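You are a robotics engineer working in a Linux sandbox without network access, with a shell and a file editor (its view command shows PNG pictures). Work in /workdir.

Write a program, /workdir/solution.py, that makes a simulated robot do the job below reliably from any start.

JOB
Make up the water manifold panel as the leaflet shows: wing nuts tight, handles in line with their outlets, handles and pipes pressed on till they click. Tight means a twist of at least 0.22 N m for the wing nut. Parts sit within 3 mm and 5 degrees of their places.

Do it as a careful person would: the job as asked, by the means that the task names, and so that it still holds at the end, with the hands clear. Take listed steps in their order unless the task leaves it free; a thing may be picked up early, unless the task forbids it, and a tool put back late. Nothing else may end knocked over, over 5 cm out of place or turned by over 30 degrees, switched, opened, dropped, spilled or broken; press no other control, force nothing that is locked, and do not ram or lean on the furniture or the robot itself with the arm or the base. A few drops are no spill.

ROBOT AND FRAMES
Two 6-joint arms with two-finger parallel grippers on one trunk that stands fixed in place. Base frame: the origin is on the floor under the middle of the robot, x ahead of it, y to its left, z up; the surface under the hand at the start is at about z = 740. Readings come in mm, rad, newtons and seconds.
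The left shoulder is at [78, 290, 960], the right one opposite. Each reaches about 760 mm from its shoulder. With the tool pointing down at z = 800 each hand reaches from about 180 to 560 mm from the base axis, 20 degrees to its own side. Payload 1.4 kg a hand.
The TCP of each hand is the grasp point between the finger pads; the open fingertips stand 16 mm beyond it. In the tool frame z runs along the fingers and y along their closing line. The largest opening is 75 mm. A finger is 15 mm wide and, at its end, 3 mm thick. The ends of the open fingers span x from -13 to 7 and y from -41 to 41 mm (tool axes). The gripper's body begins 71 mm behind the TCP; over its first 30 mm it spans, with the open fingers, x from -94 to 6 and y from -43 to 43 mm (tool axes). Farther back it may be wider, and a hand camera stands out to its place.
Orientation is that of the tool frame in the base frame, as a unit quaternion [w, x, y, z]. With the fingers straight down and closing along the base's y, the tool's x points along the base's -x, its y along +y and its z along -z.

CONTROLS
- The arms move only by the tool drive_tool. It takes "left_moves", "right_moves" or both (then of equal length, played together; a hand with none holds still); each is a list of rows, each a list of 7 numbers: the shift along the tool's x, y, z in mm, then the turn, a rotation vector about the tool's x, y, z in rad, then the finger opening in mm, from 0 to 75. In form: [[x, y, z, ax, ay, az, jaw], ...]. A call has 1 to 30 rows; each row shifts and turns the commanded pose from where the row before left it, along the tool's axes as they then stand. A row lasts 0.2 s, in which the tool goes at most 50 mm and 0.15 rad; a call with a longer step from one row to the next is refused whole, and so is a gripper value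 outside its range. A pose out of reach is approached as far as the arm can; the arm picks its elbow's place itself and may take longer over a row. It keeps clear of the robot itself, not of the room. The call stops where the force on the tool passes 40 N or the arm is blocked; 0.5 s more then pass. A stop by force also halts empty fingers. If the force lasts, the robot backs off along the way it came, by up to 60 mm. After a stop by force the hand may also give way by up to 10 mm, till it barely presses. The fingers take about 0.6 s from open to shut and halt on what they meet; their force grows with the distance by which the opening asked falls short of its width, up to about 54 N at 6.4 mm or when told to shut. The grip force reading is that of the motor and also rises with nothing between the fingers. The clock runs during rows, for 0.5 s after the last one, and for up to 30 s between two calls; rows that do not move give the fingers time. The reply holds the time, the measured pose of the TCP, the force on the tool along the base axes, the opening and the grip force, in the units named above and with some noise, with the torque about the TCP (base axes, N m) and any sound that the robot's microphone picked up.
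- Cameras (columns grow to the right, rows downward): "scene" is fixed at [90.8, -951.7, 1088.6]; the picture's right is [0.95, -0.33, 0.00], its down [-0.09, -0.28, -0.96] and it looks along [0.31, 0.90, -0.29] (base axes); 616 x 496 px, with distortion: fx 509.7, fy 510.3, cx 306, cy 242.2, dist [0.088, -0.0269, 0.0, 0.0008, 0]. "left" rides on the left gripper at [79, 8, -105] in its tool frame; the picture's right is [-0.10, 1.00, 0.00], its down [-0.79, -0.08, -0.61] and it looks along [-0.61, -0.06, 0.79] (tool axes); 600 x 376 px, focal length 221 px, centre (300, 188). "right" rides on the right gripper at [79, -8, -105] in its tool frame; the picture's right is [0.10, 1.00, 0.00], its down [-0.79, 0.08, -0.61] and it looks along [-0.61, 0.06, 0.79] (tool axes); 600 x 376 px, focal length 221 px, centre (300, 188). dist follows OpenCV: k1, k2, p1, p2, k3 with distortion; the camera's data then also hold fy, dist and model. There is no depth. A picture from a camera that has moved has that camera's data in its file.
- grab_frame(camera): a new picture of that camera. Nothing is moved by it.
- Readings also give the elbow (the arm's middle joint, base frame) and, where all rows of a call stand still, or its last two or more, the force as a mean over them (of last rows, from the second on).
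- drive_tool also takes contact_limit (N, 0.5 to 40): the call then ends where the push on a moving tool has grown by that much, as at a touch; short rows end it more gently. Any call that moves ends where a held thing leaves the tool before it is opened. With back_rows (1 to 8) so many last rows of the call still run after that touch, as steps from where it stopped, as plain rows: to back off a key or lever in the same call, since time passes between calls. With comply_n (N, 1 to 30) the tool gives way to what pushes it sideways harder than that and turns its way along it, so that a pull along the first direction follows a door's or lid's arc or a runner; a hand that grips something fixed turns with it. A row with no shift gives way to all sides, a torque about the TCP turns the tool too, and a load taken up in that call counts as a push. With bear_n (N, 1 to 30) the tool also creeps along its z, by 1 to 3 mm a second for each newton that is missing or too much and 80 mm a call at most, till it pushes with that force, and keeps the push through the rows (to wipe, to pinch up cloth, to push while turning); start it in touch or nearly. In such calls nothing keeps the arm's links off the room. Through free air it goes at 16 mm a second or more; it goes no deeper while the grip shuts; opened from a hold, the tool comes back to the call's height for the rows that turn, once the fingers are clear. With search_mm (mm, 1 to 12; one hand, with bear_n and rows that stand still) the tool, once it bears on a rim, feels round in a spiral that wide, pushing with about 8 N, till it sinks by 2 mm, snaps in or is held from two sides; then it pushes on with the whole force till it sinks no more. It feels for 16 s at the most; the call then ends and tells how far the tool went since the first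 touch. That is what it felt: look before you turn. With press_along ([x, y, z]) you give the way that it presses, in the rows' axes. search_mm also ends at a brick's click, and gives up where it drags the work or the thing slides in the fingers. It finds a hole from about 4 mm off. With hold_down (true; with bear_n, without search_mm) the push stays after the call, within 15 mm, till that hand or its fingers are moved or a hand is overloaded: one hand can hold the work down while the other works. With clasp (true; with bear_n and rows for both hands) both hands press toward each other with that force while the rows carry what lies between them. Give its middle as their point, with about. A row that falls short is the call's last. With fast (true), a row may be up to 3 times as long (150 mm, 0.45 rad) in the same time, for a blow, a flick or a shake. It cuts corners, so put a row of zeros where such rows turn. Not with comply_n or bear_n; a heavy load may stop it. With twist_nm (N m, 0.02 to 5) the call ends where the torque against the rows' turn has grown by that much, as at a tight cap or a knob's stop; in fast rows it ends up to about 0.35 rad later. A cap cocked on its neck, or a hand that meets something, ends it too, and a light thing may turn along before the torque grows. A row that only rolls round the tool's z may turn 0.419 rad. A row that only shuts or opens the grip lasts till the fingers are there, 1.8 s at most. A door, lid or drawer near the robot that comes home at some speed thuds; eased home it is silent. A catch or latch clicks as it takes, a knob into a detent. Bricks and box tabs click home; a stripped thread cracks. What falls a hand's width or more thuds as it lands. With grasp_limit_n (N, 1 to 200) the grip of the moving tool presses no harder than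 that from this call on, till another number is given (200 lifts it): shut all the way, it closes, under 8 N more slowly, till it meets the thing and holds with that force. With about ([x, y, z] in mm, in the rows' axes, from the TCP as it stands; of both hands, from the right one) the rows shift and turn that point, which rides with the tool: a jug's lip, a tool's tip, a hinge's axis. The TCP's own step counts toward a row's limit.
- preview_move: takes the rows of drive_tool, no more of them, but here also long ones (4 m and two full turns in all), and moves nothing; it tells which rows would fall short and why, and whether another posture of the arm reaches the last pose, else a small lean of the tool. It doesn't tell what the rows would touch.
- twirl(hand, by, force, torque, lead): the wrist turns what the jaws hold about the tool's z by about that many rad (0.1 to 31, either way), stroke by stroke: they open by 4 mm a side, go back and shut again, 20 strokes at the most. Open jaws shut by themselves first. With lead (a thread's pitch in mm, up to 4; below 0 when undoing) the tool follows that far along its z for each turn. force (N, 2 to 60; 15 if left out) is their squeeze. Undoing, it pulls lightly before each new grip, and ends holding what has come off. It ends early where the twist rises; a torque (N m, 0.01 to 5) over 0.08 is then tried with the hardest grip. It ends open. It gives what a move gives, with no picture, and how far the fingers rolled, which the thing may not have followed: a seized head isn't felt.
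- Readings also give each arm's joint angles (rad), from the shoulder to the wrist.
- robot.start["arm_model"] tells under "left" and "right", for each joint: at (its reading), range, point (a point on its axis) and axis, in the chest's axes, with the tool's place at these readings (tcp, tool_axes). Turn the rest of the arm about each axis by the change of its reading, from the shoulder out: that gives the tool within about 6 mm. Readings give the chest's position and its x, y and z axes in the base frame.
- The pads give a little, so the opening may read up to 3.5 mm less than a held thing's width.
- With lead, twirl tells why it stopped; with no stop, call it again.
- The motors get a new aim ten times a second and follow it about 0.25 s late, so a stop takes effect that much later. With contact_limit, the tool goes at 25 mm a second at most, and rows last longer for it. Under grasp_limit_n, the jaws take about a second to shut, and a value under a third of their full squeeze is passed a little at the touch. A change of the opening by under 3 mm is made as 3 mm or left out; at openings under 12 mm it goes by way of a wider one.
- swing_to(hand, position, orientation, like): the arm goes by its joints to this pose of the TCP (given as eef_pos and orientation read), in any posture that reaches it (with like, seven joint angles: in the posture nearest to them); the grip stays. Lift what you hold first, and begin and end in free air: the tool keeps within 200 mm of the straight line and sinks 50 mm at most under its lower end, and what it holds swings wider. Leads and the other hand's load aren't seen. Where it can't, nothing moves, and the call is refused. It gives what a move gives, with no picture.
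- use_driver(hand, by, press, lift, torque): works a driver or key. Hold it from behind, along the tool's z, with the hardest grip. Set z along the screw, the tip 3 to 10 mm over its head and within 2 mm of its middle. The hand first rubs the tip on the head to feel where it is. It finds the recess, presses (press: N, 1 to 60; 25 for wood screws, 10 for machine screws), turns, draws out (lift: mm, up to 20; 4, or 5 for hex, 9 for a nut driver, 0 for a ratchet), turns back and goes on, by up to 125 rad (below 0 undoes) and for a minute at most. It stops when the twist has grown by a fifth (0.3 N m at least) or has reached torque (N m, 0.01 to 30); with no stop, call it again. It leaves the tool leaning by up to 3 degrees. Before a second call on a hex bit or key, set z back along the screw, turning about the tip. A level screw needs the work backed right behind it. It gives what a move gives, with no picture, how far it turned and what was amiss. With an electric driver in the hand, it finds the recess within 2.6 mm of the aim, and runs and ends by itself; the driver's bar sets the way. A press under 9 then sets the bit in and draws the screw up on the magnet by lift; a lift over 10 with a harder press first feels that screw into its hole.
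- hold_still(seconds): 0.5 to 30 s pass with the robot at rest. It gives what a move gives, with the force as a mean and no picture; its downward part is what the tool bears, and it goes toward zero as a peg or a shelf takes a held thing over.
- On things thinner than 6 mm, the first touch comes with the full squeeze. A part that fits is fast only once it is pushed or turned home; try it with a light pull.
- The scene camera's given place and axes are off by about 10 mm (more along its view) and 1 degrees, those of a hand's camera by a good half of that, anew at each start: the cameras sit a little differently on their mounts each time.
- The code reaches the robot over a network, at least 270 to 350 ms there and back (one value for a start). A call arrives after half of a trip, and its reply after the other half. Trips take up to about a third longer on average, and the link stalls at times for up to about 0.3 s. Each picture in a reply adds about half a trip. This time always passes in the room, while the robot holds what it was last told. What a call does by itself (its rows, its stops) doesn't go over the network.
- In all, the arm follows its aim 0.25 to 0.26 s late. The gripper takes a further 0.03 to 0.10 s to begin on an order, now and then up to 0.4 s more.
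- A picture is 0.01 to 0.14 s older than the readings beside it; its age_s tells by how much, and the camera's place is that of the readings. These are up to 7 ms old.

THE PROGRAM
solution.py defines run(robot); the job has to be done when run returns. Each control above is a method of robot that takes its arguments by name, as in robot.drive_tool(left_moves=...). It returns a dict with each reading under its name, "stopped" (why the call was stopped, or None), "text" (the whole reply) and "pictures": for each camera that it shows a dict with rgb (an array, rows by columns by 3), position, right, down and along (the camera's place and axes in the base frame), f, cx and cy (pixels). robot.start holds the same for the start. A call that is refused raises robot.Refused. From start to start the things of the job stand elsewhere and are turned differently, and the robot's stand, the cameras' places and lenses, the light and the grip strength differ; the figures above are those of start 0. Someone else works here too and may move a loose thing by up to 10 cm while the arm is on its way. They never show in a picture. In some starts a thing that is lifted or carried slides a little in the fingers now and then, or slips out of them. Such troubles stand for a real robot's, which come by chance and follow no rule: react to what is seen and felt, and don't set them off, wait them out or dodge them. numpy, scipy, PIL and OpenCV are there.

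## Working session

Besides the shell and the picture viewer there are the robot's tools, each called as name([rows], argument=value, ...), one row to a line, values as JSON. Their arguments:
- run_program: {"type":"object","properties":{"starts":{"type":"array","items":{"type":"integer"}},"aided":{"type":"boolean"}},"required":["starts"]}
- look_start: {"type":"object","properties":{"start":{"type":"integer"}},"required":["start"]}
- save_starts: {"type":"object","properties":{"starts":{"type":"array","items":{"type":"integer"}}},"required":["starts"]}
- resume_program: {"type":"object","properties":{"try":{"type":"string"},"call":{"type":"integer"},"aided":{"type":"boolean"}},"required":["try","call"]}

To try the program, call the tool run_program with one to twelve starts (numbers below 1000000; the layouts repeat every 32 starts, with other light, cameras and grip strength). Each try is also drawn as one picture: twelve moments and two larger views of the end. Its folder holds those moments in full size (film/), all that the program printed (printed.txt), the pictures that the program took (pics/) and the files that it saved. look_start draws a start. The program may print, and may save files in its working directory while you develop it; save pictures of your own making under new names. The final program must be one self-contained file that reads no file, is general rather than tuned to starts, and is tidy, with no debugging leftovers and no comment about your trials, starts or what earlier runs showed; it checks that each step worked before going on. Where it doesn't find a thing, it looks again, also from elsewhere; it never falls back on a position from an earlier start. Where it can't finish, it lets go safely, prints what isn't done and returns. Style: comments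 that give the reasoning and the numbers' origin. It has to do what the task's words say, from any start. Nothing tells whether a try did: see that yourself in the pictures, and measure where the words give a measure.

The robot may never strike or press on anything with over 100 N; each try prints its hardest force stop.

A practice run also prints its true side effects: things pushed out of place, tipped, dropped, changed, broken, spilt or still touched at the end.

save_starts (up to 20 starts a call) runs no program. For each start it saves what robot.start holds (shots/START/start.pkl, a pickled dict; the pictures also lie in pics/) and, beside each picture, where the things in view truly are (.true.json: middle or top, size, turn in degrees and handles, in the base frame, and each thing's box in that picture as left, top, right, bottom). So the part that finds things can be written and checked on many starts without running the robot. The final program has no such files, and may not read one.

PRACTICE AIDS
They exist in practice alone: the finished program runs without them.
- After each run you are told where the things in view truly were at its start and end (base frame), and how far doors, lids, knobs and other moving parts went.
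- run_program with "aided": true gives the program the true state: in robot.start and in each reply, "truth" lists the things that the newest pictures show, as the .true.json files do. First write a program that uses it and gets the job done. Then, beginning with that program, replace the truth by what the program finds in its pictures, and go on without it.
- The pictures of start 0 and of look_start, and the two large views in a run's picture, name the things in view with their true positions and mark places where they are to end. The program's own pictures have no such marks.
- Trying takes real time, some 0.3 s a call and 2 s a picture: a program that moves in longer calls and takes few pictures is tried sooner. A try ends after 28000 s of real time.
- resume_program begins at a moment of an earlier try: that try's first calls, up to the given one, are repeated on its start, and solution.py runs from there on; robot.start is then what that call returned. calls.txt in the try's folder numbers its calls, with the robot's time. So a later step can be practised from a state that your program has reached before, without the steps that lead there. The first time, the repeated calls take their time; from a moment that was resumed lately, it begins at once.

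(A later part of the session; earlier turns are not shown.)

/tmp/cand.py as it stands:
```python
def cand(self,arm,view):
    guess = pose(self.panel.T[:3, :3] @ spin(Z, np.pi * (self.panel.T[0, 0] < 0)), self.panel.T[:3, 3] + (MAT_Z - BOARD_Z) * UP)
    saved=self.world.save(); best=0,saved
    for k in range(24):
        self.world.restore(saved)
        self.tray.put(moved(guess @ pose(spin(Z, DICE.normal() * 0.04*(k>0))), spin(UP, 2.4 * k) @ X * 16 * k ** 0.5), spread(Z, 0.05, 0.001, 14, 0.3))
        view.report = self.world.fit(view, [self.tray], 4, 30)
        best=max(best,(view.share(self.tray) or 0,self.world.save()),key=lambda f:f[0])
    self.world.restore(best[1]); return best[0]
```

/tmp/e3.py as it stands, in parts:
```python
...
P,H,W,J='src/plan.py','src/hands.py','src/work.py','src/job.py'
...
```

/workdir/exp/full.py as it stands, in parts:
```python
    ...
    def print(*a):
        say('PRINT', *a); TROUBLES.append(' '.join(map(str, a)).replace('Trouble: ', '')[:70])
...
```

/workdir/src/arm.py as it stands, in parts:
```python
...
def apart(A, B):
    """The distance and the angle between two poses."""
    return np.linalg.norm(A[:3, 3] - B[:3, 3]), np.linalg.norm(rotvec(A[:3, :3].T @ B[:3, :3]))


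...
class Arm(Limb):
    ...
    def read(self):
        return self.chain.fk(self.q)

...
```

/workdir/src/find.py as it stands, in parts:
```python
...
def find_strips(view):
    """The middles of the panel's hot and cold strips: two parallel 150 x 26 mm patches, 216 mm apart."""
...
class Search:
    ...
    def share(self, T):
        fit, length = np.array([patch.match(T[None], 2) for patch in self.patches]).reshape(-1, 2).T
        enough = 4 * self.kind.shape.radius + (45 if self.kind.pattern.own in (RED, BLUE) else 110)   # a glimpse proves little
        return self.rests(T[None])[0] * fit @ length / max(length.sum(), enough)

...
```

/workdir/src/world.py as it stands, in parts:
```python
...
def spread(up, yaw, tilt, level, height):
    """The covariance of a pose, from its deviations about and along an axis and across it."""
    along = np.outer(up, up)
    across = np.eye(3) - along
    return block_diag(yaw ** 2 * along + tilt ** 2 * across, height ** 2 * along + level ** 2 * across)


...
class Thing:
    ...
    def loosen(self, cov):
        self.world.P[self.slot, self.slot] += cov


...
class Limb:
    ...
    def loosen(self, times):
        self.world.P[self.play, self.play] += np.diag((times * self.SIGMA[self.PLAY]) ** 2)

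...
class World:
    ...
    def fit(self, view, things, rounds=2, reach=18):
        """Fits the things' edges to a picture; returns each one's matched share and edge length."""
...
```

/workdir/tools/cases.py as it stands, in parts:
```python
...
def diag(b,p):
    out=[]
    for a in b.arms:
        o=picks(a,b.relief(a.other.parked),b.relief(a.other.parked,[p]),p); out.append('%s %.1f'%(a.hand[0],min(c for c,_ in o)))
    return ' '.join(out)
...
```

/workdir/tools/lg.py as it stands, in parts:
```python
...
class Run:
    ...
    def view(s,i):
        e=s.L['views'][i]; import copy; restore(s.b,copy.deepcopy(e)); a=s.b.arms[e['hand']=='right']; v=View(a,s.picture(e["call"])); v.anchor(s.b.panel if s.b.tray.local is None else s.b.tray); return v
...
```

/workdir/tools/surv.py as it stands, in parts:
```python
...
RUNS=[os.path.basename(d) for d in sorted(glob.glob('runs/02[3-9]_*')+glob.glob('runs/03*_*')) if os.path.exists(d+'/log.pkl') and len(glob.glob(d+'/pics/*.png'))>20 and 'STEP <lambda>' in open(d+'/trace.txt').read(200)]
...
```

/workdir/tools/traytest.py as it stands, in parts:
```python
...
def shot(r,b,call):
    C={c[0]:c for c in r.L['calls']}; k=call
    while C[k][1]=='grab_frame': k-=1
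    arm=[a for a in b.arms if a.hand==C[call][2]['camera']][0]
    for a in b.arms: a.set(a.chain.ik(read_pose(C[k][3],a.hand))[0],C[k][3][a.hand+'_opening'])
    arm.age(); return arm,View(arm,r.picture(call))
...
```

```bash
cd /workdir; cat src/world.py
```

```text
# ---------------------------------------------------------------- where things are

def adjoint(T):
    """Turns a small motion (turn, shift) in T's own axes into one about the base's origin."""
    A = np.zeros((6, 6))
    A[:3, :3] = A[3:, 3:] = T[:3, :3]
    A[3:, :3] = np.cross(np.eye(3), T[:3, 3]) @ T[:3, :3]
    return A


def nudge(step):
    return pose(rot(step[:3]), step[3:])


def spread(up, yaw, tilt, level, height):
    """The covariance of a pose, from its deviations about and along an axis and across it."""
    along = np.outer(up, up)
    across = np.eye(3) - along
    return block_diag(yaw ** 2 * along + tilt ** 2 * across, height ** 2 * along + level ** 2 * across)


def scatter(cov, count):
    scale = np.sqrt(np.diag(cov).clip(1e-18))
    size, axes = np.linalg.eigh(cov / np.outer(scale, scale))
    return DICE.normal(size=(count, len(cov))) * np.sqrt(size.clip(0)) @ axes.T * scale


class Thing:
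    """A rigid body whose pose is kept relative to its carrier: the room, another thing or a hand."""

    def __init__(self, world, name, shape, size=6, rough=False):
        self.world, self.name, self.shape, self.rough = world, name, shape, rough
        self.local, self.carrier = None, None
        self.misses = 0   # in how many pictures in a row it was not where I thought
        self.slot = world.allot(self, size)

    @property
    def T(self):
        return self.local if self.carrier is None else self.carrier.T @ self.local

    def shift(self, step):
        if len(step) and self.local is not None:
            self.local = self.local @ nudge(step)

    def jacobian(self):
        J = np.zeros((6, len(self.world.P))) if self.carrier is None else self.carrier.jacobian()
        if self.slot.stop > self.slot.start:
            J[:, self.slot] = adjoint(self.T)
        return J

    def put(self, T, cov, carrier=None):
        """Starts the estimate afresh at this pose in the base frame."""
        self.carrier, self.local = carrier, T if carrier is None else inv(carrier.T) @ T
        P = self.world.P
        P[self.slot] = P[:, self.slot] = 0
        P[self.slot, self.slot] = cov

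    def loosen(self, cov):
        self.world.P[self.slot, self.slot] += cov


class Ghost:
    """A shape at a pose relative to a thing, outside the filter."""
    rough = False

    def __init__(self, shape, local, carrier):
        self.shape, self.local, self.carrier = shape, local, carrier

    @property
    def T(self):
        return self.carrier.T @ self.local


class Limb:
    """An arm as it truly stands: the readings, corrected by what its pictures have shown.

    The errors are the base's pose, each joint's zero and give under weight, a passing
    error in each joint that fades as the arm moves on, and the camera's seat."""
    BASE, ZERO, GIVE, PLAY, MOUNT = (slice(i, i + 6) for i in range(0, 30, 6))
    USUAL = np.r_[0, -0.015, 0, 0, 0, 0, np.zeros(6), 0, 0.001, 0.001, 0.008, 0.015, 0.005, np.zeros(12)]
    SIGMA = np.r_[[0.015] * 3, [6] * 3, [0.03] * 6, 0, 0.001, 0.002, 0.008, 0.01, 0.01,
                  0.0015, 0.0015, 0.0015, 0.003, 0.003, 0.003, [0.008] * 3, [5.5] * 3]
    MASSES = 1.5, 1.0, 0.5, 0.4, 0.7   # kg, upper arm to gripper, as is usual for such an arm

    def __init__(self, world, start, hand):
        self.world, self.hand = world, hand
        self.chain = Chain(start, hand)
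        self.mount = inv(self.chain.home) @ camera_pose(start['pictures'][hand])
        self.slot = world.allot(self, 30)
        self.play = slice(self.slot.start + self.PLAY.start, self.slot.start + self.PLAY.stop)
        self.error = self.USUAL.copy()
        world.P[self.slot, self.slot] = np.diag(self.SIGMA ** 2)
        self.q = self.q_seen = self.chain.at.copy()
        self.load, self._T, self.balance = 0.0, None, np.ones(3, "f4")
        self.opening = np.inf
        self.fingers, self.palm = Thing(world, 'fingers', None, 0), Thing(world, 'palm', None, 0, rough=True)
        for part in self.fingers, self.palm:
            part.carrier, part.local = self, np.eye(4)
        self.set(self.q, start[hand + '_opening'])

    def set(self, q, opening=None):
        self.q, self._T = np.array(q), None
        if opening is not None and abs(opening - self.opening) > 0.05:
            self.opening = opening
            self.fingers.shape, self.palm.shape = fingers_shape(max(opening, 0)), palm_shape(max(opening, 0))

    def shift(self, step):
        self.error, self._T = self.error + step, None

    def _joints(self, q):
        F = np.array(self.chain.frames(q))
        points = np.einsum('jab,jb->ja', F[:, :3, :3], self.chain.point) + F[:, :3, 3]
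        return points, np.einsum('jab,jb->ja', F[:, :3, :3], self.chain.axis), F[-1] @ self.chain.home

    def _torques(self, q):
        """What gravity puts on each joint, in N m."""
        p, axes, T = self._joints(q)
        centres = np.array([(p[1] + p[2]) / 2, (p[2] + p[3]) / 2, p[4], p[5], carry(T, np.array([[-40, 0, -95]]))[0], T[:3, 3]])
        weight = np.array([*self.MASSES, self.load])[:, None] * -9.81e-3 * UP
        return np.array([np.cross(centres[max(j - 1, 0):] - p[j], weight[max(j - 1, 0):]).sum(0) @ axes[j] for j in range(6)])

    def _bend(self, q):
        return self.error[self.ZERO] + self.error[self.PLAY] + self.error[self.GIVE] * self._torques(q)

    def _base(self):
        foot = pose(None, self.chain.point[0])
        return foot @ nudge(self.error[self.BASE]) @ inv(foot)

    def true(self, q):
        return self._base() @ self.chain.fk(q + self._bend(q))

    def reading(self, T):
        """The joint readings at which the tool truly has this pose."""
        true = self.chain.ik(inv(self._base()) @ T)[0]
        return true - self._bend(true - self._bend(true))

    def room(self, T):
        """How far from the joints' limits these true poses are, in rad."""
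        true, _ = self.chain.ik(inv(self._base()) @ T)
        q = true - self._bend(self.q)
        limits = np.minimum(q - self.chain.lo, self.chain.hi - q).min(-1)
        # A nearly straight elbow cannot be placed finely, and what reach is left goes with the square of its bend.
        return np.minimum(limits, ((q[..., 2] - self.chain.zero[2]) ** 2 - 0.38 ** 2) / 2)

    @property
    def T(self):
        if self._T is None:
            self._T = self.true(self.q)
        return self._T

    @property
    def lens(self):
        return self.mount @ nudge(self.error[self.MOUNT])

    @property
    def camera(self):
        return self.T @ self.lens

    def jacobian(self, camera=False):
        p, axes, _ = self._joints(self.q + self._bend(self.q))
        joints = adjoint(self._base()) @ np.hstack([axes, np.cross(p, axes)]).T
        J = np.zeros((6, len(self.world.P)))
        J[:, self.slot] = np.hstack([adjoint(self._base() @ pose(None, self.chain.point[0])), joints,
                                     joints * self._torques(self.q), joints, adjoint(self.camera) * camera])
        return J

    def loosen(self, times):
        self.world.P[self.play, self.play] += np.diag((times * self.SIGMA[self.PLAY]) ** 2)

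    def age(self):
        """Lets the passing error fade by the way that the arm has gone since the last picture."""
        keep = 0.95 * np.exp(-np.linalg.norm(self.q - self.q_seen) / 0.5)
        self.q_seen = self.q.copy()
        self.world.P[self.play] *= keep
        self.world.P[:, self.play] *= keep
        self.loosen(np.sqrt(1 - keep ** 2))
        self.error[self.PLAY] *= keep
        self._T = None


def camera_pose(picture):
    axes = np.array([picture['right'], picture['down'], picture['along']]).T
    return pose(Rot.from_matrix(axes).as_matrix(), picture['position'])


# The tint of each stuff (red against green, yellow against blue) and how far it strays.
TINTS = {RED: (0.35, 0.23, 0.13, 0.13), BLUE: (-0.09, -0.28, 0.06, 0.11), WOOD: (0.08, 0.17, 0.04, 0.055),
         MAT: (-0.01, 0.035, 0.03, 0.05), GREY: (0.02, 0.045, 0.035, 0.05), STEEL: (0.03, 0.05, 0.06, 0.09),
         BRASS: (0.12, 0.32, 0.09, 0.12), BLACK: (0.015, 0.04, 0.04, 0.055), HAND: (0.01, 0.01, 0.09, 0.12)}


def tint(rgb):
    r, g, b = np.moveaxis(np.asarray(rgb, 'f4'), -1, 0)
    total = r + g + b + 12   # the 12 calms the grain in the darkest pixels
    return np.stack([(r - g) / total, (r + g - 2 * b) / total / 3 ** 0.5], -1)


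def gloom(rgb):
    """From 0 to 1: how far a pixel may be black stuff whatever its tint, as that mirrors what is near."""
    return 1 / (1 + (rgb.sum(-1, keepdims=True) / 150) ** 2)


class View:
    """One picture of a hand's camera."""

    def __init__(self, limb, picture):
        self.limb, self.rgb = limb, np.ascontiguousarray(picture['rgb'][..., :3])
        self.f = picture['f']
        self.centre = np.array([picture['cx'], picture['cy']]) - 0.5   # pixel centres lie on whole numbers
        self.size = np.array(self.rgb.shape[1::-1])
        self.report = {}   # for each thing the share of its edges that were matched, and their length
        self.light = 250   # the sum of the mat's three colours; about this, where no mat is in sight

    @property
    def floats(self):
        return self.rgb.astype('f4')

    def anchor(self, thing):
        """Keeps the camera's pose relative to a thing, so that it follows later corrections."""
        self.ground, self.local = thing, inv(thing.T) @ self.limb.camera
        self.fingers = [Ghost(part.shape, inv(thing.T) @ part.T, thing) for part in (self.limb.fingers, self.limb.palm)]

    @property
    def camera(self):
        return self.ground.T @ self.local

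    def share(self, *things):
        """The matched share of these things' edges, or None where too little of them is in sight."""
        seen = np.array([self.report[t] for t in things if t in self.report]).reshape(-1, 2)
        return np.average(seen[:, 0], weights=seen[:, 1]) if seen[:, 1].sum() > 25 else None

    def project(self, p):
        return p[..., :2] / np.maximum(p[..., 2:], 1) * self.f + self.centre

    def rays(self, uv):
        return unit(np.concatenate([(uv - self.centre) / self.f, np.ones(uv.shape[:-1] + (1,))], -1))

    def inside(self, uv, margin=2):
        return ((uv >= margin) & (uv <= self.size - 1 - margin)).all(-1)


def cast(things, eye, rays):
    """Distance, stuff, normal and index of the thing that each ray meets first."""
    depth, stuff = np.full(len(rays), np.inf), np.zeros(len(rays), int)
    normal, which = np.zeros_like(rays), np.full(len(rays), -1)
    for k, thing in enumerate(things):
        T = thing.T
        d, s, n = thing.shape.cast((eye - T[:3, 3]) @ T[:3, :3], rays @ T[:3, :3])
        first = d < depth
        depth[first], stuff[first], normal[first], which[first] = d[first], s[first], n[first] @ T[:3, :3].T, k
    return depth, stuff, normal, which


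class Edges:
    """The things' edges as a camera should see them, and the edges near them in its picture."""

    def __init__(self, view, things, reach):
        C, scenery = view.limb.camera, things + [t for t in view.limb.world.things() if t not in things]
        found = []
        for k, thing in enumerate(things):
            M = inv(C) @ thing.T
            e = thing.shape.edges[thing.shape.outline(inv(M)[:3, 3])]
            p = carry(M, e[:, 0])
            uv = view.project(p)
            run = view.project(p + e[:, 1] @ M[:3, :3].T) - uv
            found.append(np.c_[np.full(len(p), k), p, uv, run][(p[:, 2] > 25) & view.inside(uv, 3)])
        a = np.vstack(found)
        length = np.linalg.norm(a[:, 6:], axis=1) + 1e-9
        n = a[:, [7, 6]] * [1, -1] / length[:, None]
        uv = a[:, 4:6]
        rays = view.rays(np.vstack([uv, uv - 0.9 * n, uv + 0.9 * n])) @ C[:3, :3].T
        depth, stuff, normal, which = cast(scenery, C[:3, 3], rays)
        stuff, normal, which = stuff.reshape(3, -1), normal.reshape(3, -1, 3), which.reshape(3, -1)
        border = (stuff[1] != stuff[2]) | (which[1] != which[2]) & (stuff[1] != HAND)
        crease = ~border & ((normal[1] * normal[2]).sum(1) < 0.5) & (stuff[1] != HAND)
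        keep = (depth[:len(a)] > np.linalg.norm(a[:, 1:4], axis=1) - 0.5) & (border | crease)
        keep &= (which[1:] == a[:, 0]).any(0) & ~np.array([t.rough for t in scenery] + [False])[which[1:]].any(0)
        self.which, self.uv, self.n = a[keep, 0].astype(int), uv[keep], n[keep]
        # Neighbours closer than 2.5 pixels tell the same. Creases are rounded and count less, but for
        # the black bars': those are their clearest edges, and easily taken for their outline.
        self.stuff, self.sharp = stuff[1:, keep], (border | (stuff[1] == BLACK))[keep]
        self.weight = np.minimum(length[keep] / 2.5, 1) * np.where(self.sharp, 1, 0.2)
        p = a[keep, 1:4]
        pull = np.c_[self.n, -(self.n * p[:, :2]).sum(1) / p[:, 2]] * view.f / p[:, 2:] @ C[:3, :3].T
        self.points = carry(C, p)
        self.J = np.c_[np.cross(self.points, pull), pull]   # pixels across the edge for a motion about the origin
        if len(p):
            self._search(view, reach)

    def _search(self, view, reach):
        t = np.arange(-np.ceil(reach) - 3, np.ceil(reach) + 3.1, 0.5)
        at = (self.uv[:, None] + self.n[:, None] * t[:, None]).astype('f4')
        line = cv2.remap(view.floats, at, None, cv2.INTER_CUBIC, borderMode=cv2.BORDER_REPLICATE).clip(0)
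        slope = np.linalg.norm(gaussian_filter1d(line, 1.3, 1, order=1), axis=2) * 2
        smooth = gaussian_filter1d(line, 1.3, 1)
        tints = tint(smooth * view.limb.balance)
        left, mid, right = slope[:, 4:-6], slope[:, 5:-5], slope[:, 6:-4]
        self.offset = t[5:-5] + (0.25 * (left - right) / np.minimum(left + right - 2 * mid, -1e-3)).clip(-0.3, 0.3)
        # An edge counts by its contrast, and by how well the colours 2 pixels to either side suit the model.
        faint = 2.5 + 0.025 * smooth[:, 5:-5].sum(2)
        self.score = ((mid >= left) & (mid > right)) * mid ** 2 / (mid ** 2 + faint ** 2)
        table = np.array([TINTS.get(s, (0, 0, 9, 9)) for s in range(HAND + 1)], 'f4')
        sides, usual = (tints[:, 1:-9], tints[:, 9:-1]), table[self.stuff][:, :, None]
        wanted = (usual[1] - usual[0])[..., :2] * (usual[..., 2:] < 1).all(0)
        size = (wanted ** 2).sum(2) + 1e-9
        dark = gloom(smooth)
        for seen, own, toward, stuff, dim in zip(sides, usual, (wanted, -wanted), self.stuff, (dark[:, 1:-9], dark[:, 9:-1])):
            off = (seen - own[..., :2]) * (1 - dim * (stuff == BLACK)[:, None, None])
            off -= toward * ((off * toward).sum(2) / size).clip(0, 0.35)[..., None]   # colour bleeds over an edge
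            self.score *= (0.08 + np.exp(-0.5 * ((off / own[..., 2:]) ** 2).sum(2))).clip(0, 0.5) / 0.5
        darker = (self.stuff[0] == HAND) * 1. - (self.stuff[1] == HAND)   # the fingers are darker than most things
        self.score *= np.where(darker[:, None] * (smooth[:, 9:-1] - smooth[:, 1:-9]).sum(2) < 0, 0.3, 1)
        share = ((sides[1] - sides[0]) * wanted).sum(2) / size
        self.score *= np.where(size > 0.01, (share * 3.5).clip(0.03, 1), 1)

    def pick(self, expected, width):
        """Each sample's best edge within about this width of where it is expected, and its score."""
        vote = self.score * np.exp(-0.5 * ((self.offset - expected[:, None]) / width[:, None]) ** 2)
        best = np.arange(len(vote)), vote.argmax(1)
        return self.offset[best], self.score[best]

    def trial(self, rows, mean, cov, doubt):
        """The motion that puts most samples on edges, by ever narrower random trials, and that share."""
        J, middle = self.J[rows], self.score.shape[1] // 2
        x, width = mean + scatter(cov, int(min(500 * doubt, 5000))), min(0.6 * doubt, 3.5)
        while True:
            table = gaussian_filter1d(maximum_filter1d(self.score[rows], 2 * int(width * 1.3) + 1, 1), width, 1)
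            table[:, [0, -1]] = 0
            at = np.rint(2 * x @ J.T + middle).astype(int).clip(0, 2 * middle)
            share = table[np.arange(len(J)), at] @ self.weight[rows] / self.weight[rows].sum()
            x = x[np.argsort(-share)[:50]]
            if width < 0.9:
                return x[0], share.max()
            near = np.linalg.solve(np.eye(6) + cov @ J.T @ J * 6 / len(J) / width ** 2, cov)
            x, width = np.vstack([x, np.repeat(x, 30, 0) + scatter(near, 1500)]), width * 0.75


class World:
    """One Kalman filter over the errors of both arms and the poses of all things."""

    def __init__(self):
        self.P, self.members = np.zeros((0, 0)), []

    def allot(self, member, size):
        self.members.append(member)
        self.P = np.pad(self.P, (0, size))
        return slice(len(self.P) - size, len(self.P))

    def things(self):
        return [m for m in self.members if isinstance(m, Thing) and m.local is not None]

    def shift(self, step):
        for member in self.members:
            member.shift(step[member.slot])

    def save(self):
        return self.P.copy(), [m.error.copy() if isinstance(m, Limb) else m.local for m in self.members]

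    def restore(self, saved):
        self.P = saved[0].copy()
        for member, state in zip(self.members, saved[1]):
            if isinstance(member, Limb):
                member.shift(state - member.error)
            else:
                member.local = state

    def _solve(self, H, b):
        used = np.nonzero(H.any(0))[0]
        gain = self.P[:, used] @ np.linalg.inv(np.eye(len(used)) + H[np.ix_(used, used)] @ self.P[np.ix_(used, used)])
        return gain @ b[used], gain @ H[np.ix_(used, used)] @ self.P[used]

    def measure(self, J, miss, sigma):
        """A plain update: rows J of the state miss what was measured by so much."""
        step, gained = self._solve(J.T @ J / sigma ** 2, J.T @ miss / sigma ** 2)
        self.shift(step)
        self.P -= (gained + gained.T) / 2

    def _guess(self, edges, groups):
        """A first estimate for the fit: the things are tried in turn, the largest first."""
        P, estimate = self.P.copy(), np.zeros(len(self.P))
        for thing, rows, A in sorted(groups, key=lambda group: -edges.weight[group[1]].sum()):
            rows = np.nonzero(rows & edges.sharp)[0]
            rows = rows[::len(rows) // 150 + 1]
            mean, cov, J = A @ estimate, A @ P @ A.T, edges.J[rows]
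            doubt = np.sqrt(((J @ cov) * J).sum() / max(len(rows), 1))
            if doubt > 0.8 and len(rows) > 12:
                motion, share = edges.trial(rows, mean, cov, doubt)
                if share > 0.3:
                    H = 12 * J.T @ J / len(rows)
                    gain = P @ A.T @ np.linalg.solve(H @ cov + np.eye(6), H)
                    estimate, P = estimate + gain @ (motion - mean), P - gain @ A @ P
        return estimate

    def fit(self, view, things, rounds=2, reach=18):
        """Fits the things' edges to a picture; returns each one's matched share and edge length."""
        limb = view.limb
        total, gained, width, report = np.zeros(len(self.P)), 0 * self.P, 3.5, {}
        for turn in range(rounds):
            edges = Edges(view, things, 3 if turn else reach)
            if not len(edges.uv):
                break
            lens = limb.jacobian(camera=True)
            groups = [(things[k], edges.which == k, things[k].jacobian() - lens) for k in np.unique(edges.which)]
            estimate = total if turn else self._guess(edges, groups)
            doubt, expected = np.zeros((2, len(edges.uv)))
            for thing, rows, A in groups:
                doubt[rows] = ((edges.J[rows] @ (A @ self.P @ A.T)) * edges.J[rows]).sum(1)
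                expected[rows] = edges.J[rows] @ (A @ (estimate - total))
            doubt = 1 + 2 * np.sqrt(doubt.clip(0))
            for _ in range(4):
                near = np.minimum(doubt, width)
                offset, score = edges.pick(expected, near)
                weight = edges.weight * score / (1 + (2 * (offset - expected) / near) ** 2) ** 2 / 0.5 ** 2
                weight *= edges.sharp | (near < 2)
                H, b = np.zeros_like(self.P), np.zeros(len(self.P))
                for thing, rows, A in groups:
                    JW = edges.J[rows].T * weight[rows]
                    info = JW @ edges.J[rows]
                    soft = np.linalg.inv(np.eye(6) + info @ self._shared(edges.points[rows], view))
                    H += A.T @ soft @ info @ A
                    b += A.T @ soft @ JW @ offset[rows]
                estimate, gained = self._solve(H, b + H @ total)
                for thing, rows, A in groups:
                    expected[rows] = edges.J[rows] @ (A @ (estimate - total))
                width = max(width * 0.85, 1.2)
            self.shift(estimate - total)
            total = estimate
            offset, score = edges.pick(expected, np.ones(len(expected)))
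            good = np.minimum(score * 2, 1) * (abs(offset - expected) < 1)
            report = {thing: (np.average(good[rows], weights=edges.weight[rows]), edges.weight[rows].sum() * 2.5)
                      for thing, rows, A in groups}
        self.P -= (gained + gained.T) / 2
        return report

    def even_out(self, view):
        """Sets the camera's white balance so that the mat has its usual tint."""
        uv = np.mgrid[10:view.size[0]:12, 5:view.size[1]:12].reshape(2, -1).T
        C = view.limb.camera
        mat = uv[cast(self.things(), C[:3, 3], view.rays(uv) @ C[:3, :3].T)[1] == MAT]
        if len(mat) > 40:
            rgb = view.floats[mat[:, 1], mat[:, 0]] + 4
            view.light = np.median(rgb.sum(1))
            gains = np.array([0.34, 0.35, 0.31]) / np.median(rgb / rgb.sum(1, keepdims=True), 0)
            view.limb.balance += 0.4 * (gains.clip(0.85, 1.15) - view.limb.balance).astype('f4')

    @staticmethod
    def _shared(points, view):
        """The error that all edges of a thing share in one picture (blur, light, my models): 0.25 pixel."""
        middle = points.mean(0)
        sight = middle - view.limb.camera[:3, 3]
        mm = 0.25 * np.linalg.norm(sight) / view.f
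        size = points.std(0).sum() * 1.5 + 3
        A = adjoint(pose(None, middle))
        deep = max(mm * np.linalg.norm(sight) / size, mm)
        return A @ spread(unit(sight), 0.5 * mm / size, mm / size, mm, deep) @ A.T
```

```bash
cd /workdir; sed -n 1,62p src/job.py
```

```text
# ---------------------------------------------------------------- the job

def seat_at(x, y, z):
    return pose(None, [x, y, z])


class Job(Hands):
    """The leaflet's steps. A part counts as fitted, and gets its seat, only once a picture shows it there."""
    SIDE = {RED: 1, BLUE: -1}   # each manifold's outlets rest on the strip of its colour
    THREAD_Z = 58               # a nut slips this low over the stud's plain tip, by the pictures
    SNUG_Z = BAR_Z + 12.8       # and meets the bar here
    NUT_CLEAR = 50              # the opening that leaves 6 mm beside the wings' tips
    # By how much a part may seem to be off its seat: across and in height in mm, tilt and turn in degrees.
    # They leave room for my own errors within the job's 3 mm and 5 degrees; a nut is only on its way there.
    LIMITS = {'manifold': (2.3, 1.2, 1.8, 2), 'bar': (2, 1.3, 2.3, 4), 'nut': (2, 4.5, 10, 181)}
    TWIST = 0.58                # N m as read: the job's 0.22, up to 0.15 of the wrist's friction, and 0.2 to be sure

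    def free(self, seats, part):
        """Those of the seats on which no other part of its kind is."""
        taken = [carry(inv(self.panel.T), other.middle[None])[0] for other in self.parts
                 if other.kind is part.kind and other is not part and other.local is not None]
        return [seat for seat in seats if all(np.linalg.norm((seat[:3, 3] - p)[:2]) > 15 for p in taken)]

    def check(self, part, seat, glance=True):
        """Demands that the part lies on its seat; unless the last glance shows that clearly, it is looked at from two more sides."""
        def right():
            off, *angles = self.miss(part, seat)
            return np.less([np.linalg.norm(off[:2]), abs(off[2]), *np.abs(angles)], self.LIMITS[part.name.split()[1]]).all()

        part.seat = None
        if not glance or part.misses or not right():
            part.loosen(part.doubt(0.03, 0.03, 1, 1))
            for view in self.inspect(part.middle, 30 + part.shape.radius / 2, watch=part):
                self.expect(part, view)
        if part.misses or not right():
            raise Trouble('the %s is not right on its seat' % part.name)
        part.seat = seat

    def check_again(self, part):
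        self.check(part, part.seat, False)

    def unclamped(self):
        """The fitted manifolds and bars that nothing holds down yet, so that a knock may unseat them."""
        bars, nuts = ([part for part in parts if part.seat is not None] for parts in (self.bars, self.nuts))
        manifolds = [part for part in self.manifolds[RED] + self.manifolds[BLUE] if part.seat is not None and not bars]
        return manifolds + [bar for bar in bars if all(nut.seat[1, 3] * bar.seat[1, 3] < 0 for nut in nuts)]

    def set_aside(self, part):
        places = self.stops(part)
        route = self.route(part, moved(places, 0.5 * UP), 30, 3 * (places[:, 2, 2] < 0.9))
        stop = inv(self.tray.T) @ [route.target, route.settled]
        self.take(route)
        self.set_down(route.arm, *stop)

    def clear_way(self):
        """Moves small parts aside that lie on the panel, or so near it that they would be hard to reach once it is built up."""
        built = [Ghost(self.manifolds[colour][0].shape, seat_at(side * SEAT_X, 0, SEAT_Z), self.panel) for colour, side in self.SIDE.items()]
        built += [Ghost(self.nuts[0].shape, seat_at(0, y, self.THREAD_Z), self.panel) for y in (STUD_Y, -STUD_Y)]
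        manifolds = self.manifolds[RED] + self.manifolds[BLUE]
```

```bash
cd /workdir; cat tools/surv.py; cat tools/traytest.py | head -50; ls runs | tail -30; grep -n "find_strips" -A22 src/find.py | head -50
```

```text
exec(open("/workdir/tools/lg.py").read().split("if __na"+"me")[0])
import copy
def truth_of(n):
    out={}
    for f in sorted(glob.glob(f'shots/{n%32}/pics/*.true.json')):
        for t in json.load(open(f))['things']: out[(t['name'],tuple(t['centre']))]=t
    return list(out.values())
def survey_of(name):
    """run, views; the world is left as at the end of the survey"""
    r=Run(name); b=r.b; Vs=r.L['views']; ti=b.world.members.index(b.tray); pk=[b.world.members.index(p) for p in b.parts]
    last=max(i for i,e in enumerate(Vs) if all(all(v['m'][k].get('local') is None for k in pk) for v in Vs[:i+1]))
    first=min(i for i,e in enumerate(Vs) if e['m'][ti].get('local') is not None)
    idx=[i for i in range(first,last+1) if Vs[i]['hand']==Vs[first]['hand']][-6:]+list(range(last-5,last+1))
    V=[(lambda v:(b.world.even_out(v),v)[1])(r.view(i)) for i in idx]; b.world.P[:]=0; b.find_leaflet(V); r.idx=idx
    return r,V
def truths(r,i):
    """true things at view i in my frame"""
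    b=r.b; call=r.L['views'][i]['call']; seen={}
    for c in r.L['calls']:
        if c[0]<=call:
            for t in c[3].get('truth') or []: seen[(t['name'],tuple(np.round(np.array(t['centre'])/12)))]=t
    T=list(seen.values()); P=[t for t in T if 'panel' in t['name']][-1]
    n=int(r.dir.split('start')[1]); T+=[t for t in truth_of(n) if 'blue' in t['name'] and not any(u['name']==t['name'] and np.linalg.norm(np.subtract(u['centre'],t['centre']))<15 for u in T)]
    R=spin(UP,np.radians(P['yaw']+90))
    return [(t['name'].replace('valve ','').replace(' stub',''),carry(b.panel.T,((np.array(t['centre'])-[*P['centre'][:2],772])@R)[None])[0],t['tilt']) for t in T if t is not P and 'panel' not in t['name']]
def judge(r,T):
    out=[]
    for p in r.b.parts:
        if 'pipe' in p.name or 'manifold' in p.name:
            if p.local is None: out.append('MISS '+short(p))
            continue
        if p.local is None: out.append('MISS '+short(p)); continue
        d=min([np.linalg.norm(c-p.middle) for n,c,_ in T if n==p.name],default=99)
        if d<=9 and 'bar' not in p.name:
            tt=min([(np.linalg.norm(c-p.middle),t) for n,c,t in T if n==p.name])[1]; mine=np.degrees(np.arccos(p.T[2,2].clip(-1,1)))
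            if abs(tt-mine)>25: out.append('TILT %s %s true %d mine %d'%(short(p),p.middle.round(),tt,mine))
        if d>9 and not (p.name=='blue handle' and sum(n==p.name for n,_,_ in T)<3): out.append('%s %s %s'%('FALSE' if d>20 else 'off%.0f'%d,short(p),p.middle.round()))
    return out
RUNS=[os.path.basename(d) for d in sorted(glob.glob('runs/02[3-9]_*')+glob.glob('runs/03*_*')) if os.path.exists(d+'/log.pkl') and len(glob.glob(d+'/pics/*.png'))>20 and 'STEP <lambda>' in open(d+'/trace.txt').read(200)]
if __name__=='__main__':
    for name in RUNS[int(sys.argv[1])::int(sys.argv[2])]:
        r,V=survey_of(name); T=truths(r,r.idx[-1]); t=time.time(); got=[]; acc=r.b.accept
        r.b.accept=lambda p,s,*a:(got.append((p,s)) if s>p.kind.least else 0,acc(p,s,*a))[1]
        r.b.pick_out(r.b.parts,V); r.b.pick_out(r.b.parts,V)
        print(name,'%.0fs'%(time.time()-t),' '.join('%s%.0f%s'%(p.name.split()[-1][0],s*100,'?'*int(p.misses>1)) for p,s in got),'|',*judge(r,T),flush=True)
import sys; sys.argv=sys.argv[:3]
exec(open("/workdir/tools/surv.py").read().split("if __na"+"me")[0])
def shot(r,b,call):
    C={c[0]:c for c in r.L['calls']}; k=call
    while C[k][1]=='grab_frame': k-=1
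    arm=[a for a in b.arms if a.hand==C[call][2]['camera']][0]
    for a in b.arms: a.set(a.chain.ik(read_pose(C[k][3],a.hand))[0],C[k][3][a.hand+'_opening'])
    arm.age(); return arm,View(arm,r.picture(call))
def panel_step(b,arm,view,fresh,n):
    saved=b.world.save(); strips=find_strips(view)
    if strips and fresh:
        hot,cold=strips; b.panel.put(pose(spin(UP,np.arctan2(*(hot-cold)[1::-1])),(hot+cold)/2-4*UP),spread(Z,0.2,0.001,40,0.1))
    if strips and n<2: pin(b.world,view,b.panel,[[108.2,0,4],[-108.2,0,4]],strips,4)
    if strips or n: view.report=b.world.fit(view,[b.panel,arm.fingers],3)
    if (view.share(b.panel) or 0)>.5: b.world.even_out(view); return True
    b.world.restore(saved)
def prepare(name):
    r=Run(name); Vs=r.L['views']; ti=r.b.world.members.index(r.b.tray)
    last=max(i for i,e in enumerate(Vs[:60]) if e['m'][ti].get('local') is not None and e['call']<=Vs[0]['call']+230 and all(e['m'][r.b.world.members.index(p)].get('local') is None for p in r.b.parts))
    r.view(last); true=inv(r.b.panel.T)@r.b.tray.T; r._b=None; b=r.b; n=0; logged={e['call'] for e in Vs}; todo=[]
    for c in r.pics:
        if n<4:
            arm,v=shot(r,b,c); n+=bool(panel_step(b,arm,v,n==0,n)); first=arm
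        elif [x for x in r.L['calls'] if x[0]==c][0][2]['camera']==first.hand and len(todo)<7: todo.append(c)
        else: break
    return r,b,true,todo
if __name__=='__main__':
    exec(open('/tmp/cand.py').read())
    for name in RUNS[int(sys.argv[1])::int(sys.argv[2])]:
        r,b,true,todo=prepare(name); out=[]; t=time.time()
        for c in todo[:6 if '030_start15' in name else 2]:
            arm,v=shot(r,b,c); b.world.fit(v,[b.panel,arm.fingers]); saved=b.world.save()
            b.tray.put(b.panel.T@true,spread(Z,.003,.001,1,.3)); v.report=b.world.fit(v,[b.tray]); s0=v.share(b.tray) or 0; b.world.restore(saved)
            s=cand(b,arm,v); e=apart(b.tray.T,b.panel.T@true) if b.tray.local is not None else (99,9); b.world.restore(saved)
            out.append('%.2f:%.2f/%.0f%s'%(s0,s,e[0],'!'*int(e[0]>9)))
        print(name,true[:2,3].round(),'%.0f'%np.degrees(np.arcsin(true[1,0])),*out,'%.0fs'%(time.time()-t),flush=True)
023_start0
023_start16
023_start2
023_start28
024_start0
024_start7
025_start15
025_start16
025_start28
025_start5
026_start0
026_start13
026_start24
026_start28
027_start15
027_start16
027_start24
027_start5
028_start24
028_start5
028_start6
028_start8
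029_start19
029_start29
029_start6
029_start8
030_start15
030_start30
030_start4
030_start6
22:def find_strips(view):
23-    """The middles of the panel's hot and cold strips: two parallel 150 x 26 mm patches, 216 mm apart."""
24-    strips = {}
25-    for colour in (RED, BLUE):
26-        strips[colour] = []
27-        for uv in blobs(colour_mask(view, colour), 80):
28-            corners = cv2.boxPoints(cv2.minAreaRect(ground(view, uv, BOARD_Z + 4)[:, :2].astype('f4')))
29-            short, long = sorted([corners[1] - corners[0], corners[2] - corners[1]], key=np.linalg.norm)
30-            sizes = np.linalg.norm([long, short], axis=1)
31-            if 115 < sizes[0] < 200 and 15 < sizes[1] < 50 and view.inside(uv, 1).all():
32-                strips[colour].append((np.append(corners.mean(0), BOARD_Z + 4), np.append(unit(long), 0)))
33-    pairs = [(abs(np.linalg.norm(a - b) - 216) / 55 + abs(u @ unit(a - b)) / 0.3 + abs(v @ unit(a - b)) / 0.3, a, b)
34-             for a, u in strips[RED] for b, v in strips[BLUE]]
35-    misfit, hot, cold = min(pairs, key=lambda pair: pair[0], default=(9, None, None))
36-    return (hot, cold) if misfit < 1.8 else None
37-
38-
39-def pin(world, view, thing, local, seen, sigma):
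40-    """Draws points of a thing toward the lines of sight through where they seem to be."""
41-    limb = view.limb
42-    sights = unit(carry(inv(limb.camera), np.array(seen)))
43-    A, J, miss = thing.jacobian() - limb.jacobian(camera=True), [], []
44-    for p, sight in zip(carry(thing.T, np.array(local, float)), sights @ limb.camera[:3, :3].T):
```

```bash
cd /workdir; cat > /tmp/wide.py <<'EOF'
import sys; sys.argv=sys.argv[:3]
exec(open("/workdir/tools/traytest.py").read().split("if __na"+"me")[0])
for name in RUNS[int(sys.argv[1])::int(sys.argv[2])]:
    try:
        r=Run(name); Vs=r.L['views']; h0=Vs[0]['hand']; C={c[0]:c for c in r.L['calls']}
        i1=min(i for i,e in enumerate(Vs) if e['hand']!=h0)
        calls=[c for c in r.pics if Vs[i1-1]['call']<c<=Vs[i1]['call'] and C[c][2]['camera']!=h0][:6]
        out=[]
        for c in calls:
            r.view(i1+1); b=r.b; arm,v=shot(r,b,c); good=inv(b.panel.T)@arm.camera
            r.view(i1-1); b=r.b; arm,v=shot(r,b,c)
            s=[a for a in b.arms if a is arm][0].slot; b.world.P[:]=0; b.world.P[s,s]=np.diag(arm.SIGMA**2); b.panel.loosen(spread(Z,.01,.001,4,.1))
            e0=apart(inv(b.panel.T)@arm.camera,good)
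            v.report=b.world.fit(v,[b.panel,arm.fingers],3,40); e=apart(inv(b.panel.T)@arm.camera,good)
            out.append('%s%.2f %.0f>%.0f'%('S' if find_strips(v) else '',v.share(b.panel) or 0,e0[0],e[0]))
        print(name,*out,sep=' | ',flush=True)
    except Exception as e: print(name,'ERR',repr(e))
EOF
cat tools/two.sh; time sh tools/two.sh /tmp/wide.py
```

```text
#!/bin/sh
# two.sh script [args]: runs both halves in parallel
s=$1; shift; export OMP_NUM_THREADS=1
timeout 575 python3 $s 1 2 "$@" > /workdir/view/s1.txt 2>&1 &
timeout 575 python3 $s 0 2 "$@" > /workdir/view/s0.txt 2>&1; wait; cat /workdir/view/s0.txt /workdir/view/s1.txt
026_start0 | 0.91 10>5
026_start24 | 0.80 29>3
027_start15 | 0.87 2>3
027_start24 | 0.87 27>5
028_start24 | 0.91 0>20
028_start6 | S0.88 14>1
029_start19 | S0.70 37>3
029_start6 | 0.87 0>11
030_start15 | S0.89 15>1
030_start4 | 0.84 7>3
026_start13 | S0.96 5>1
026_start28 | 0.86 9>5
027_start16 | 0.68 0>13
027_start5 | S0.87 28>1
028_start5 | S0.80 32>2
028_start8 | 0.89 15>5
029_start29 | 0.82 11>2
029_start8 | 0.93 19>5
030_start30 | S0.86 30>1
030_start6 | 0.89 10>1
real	1m17.714s
user	2m24.812s
sys	0m4.649s
```

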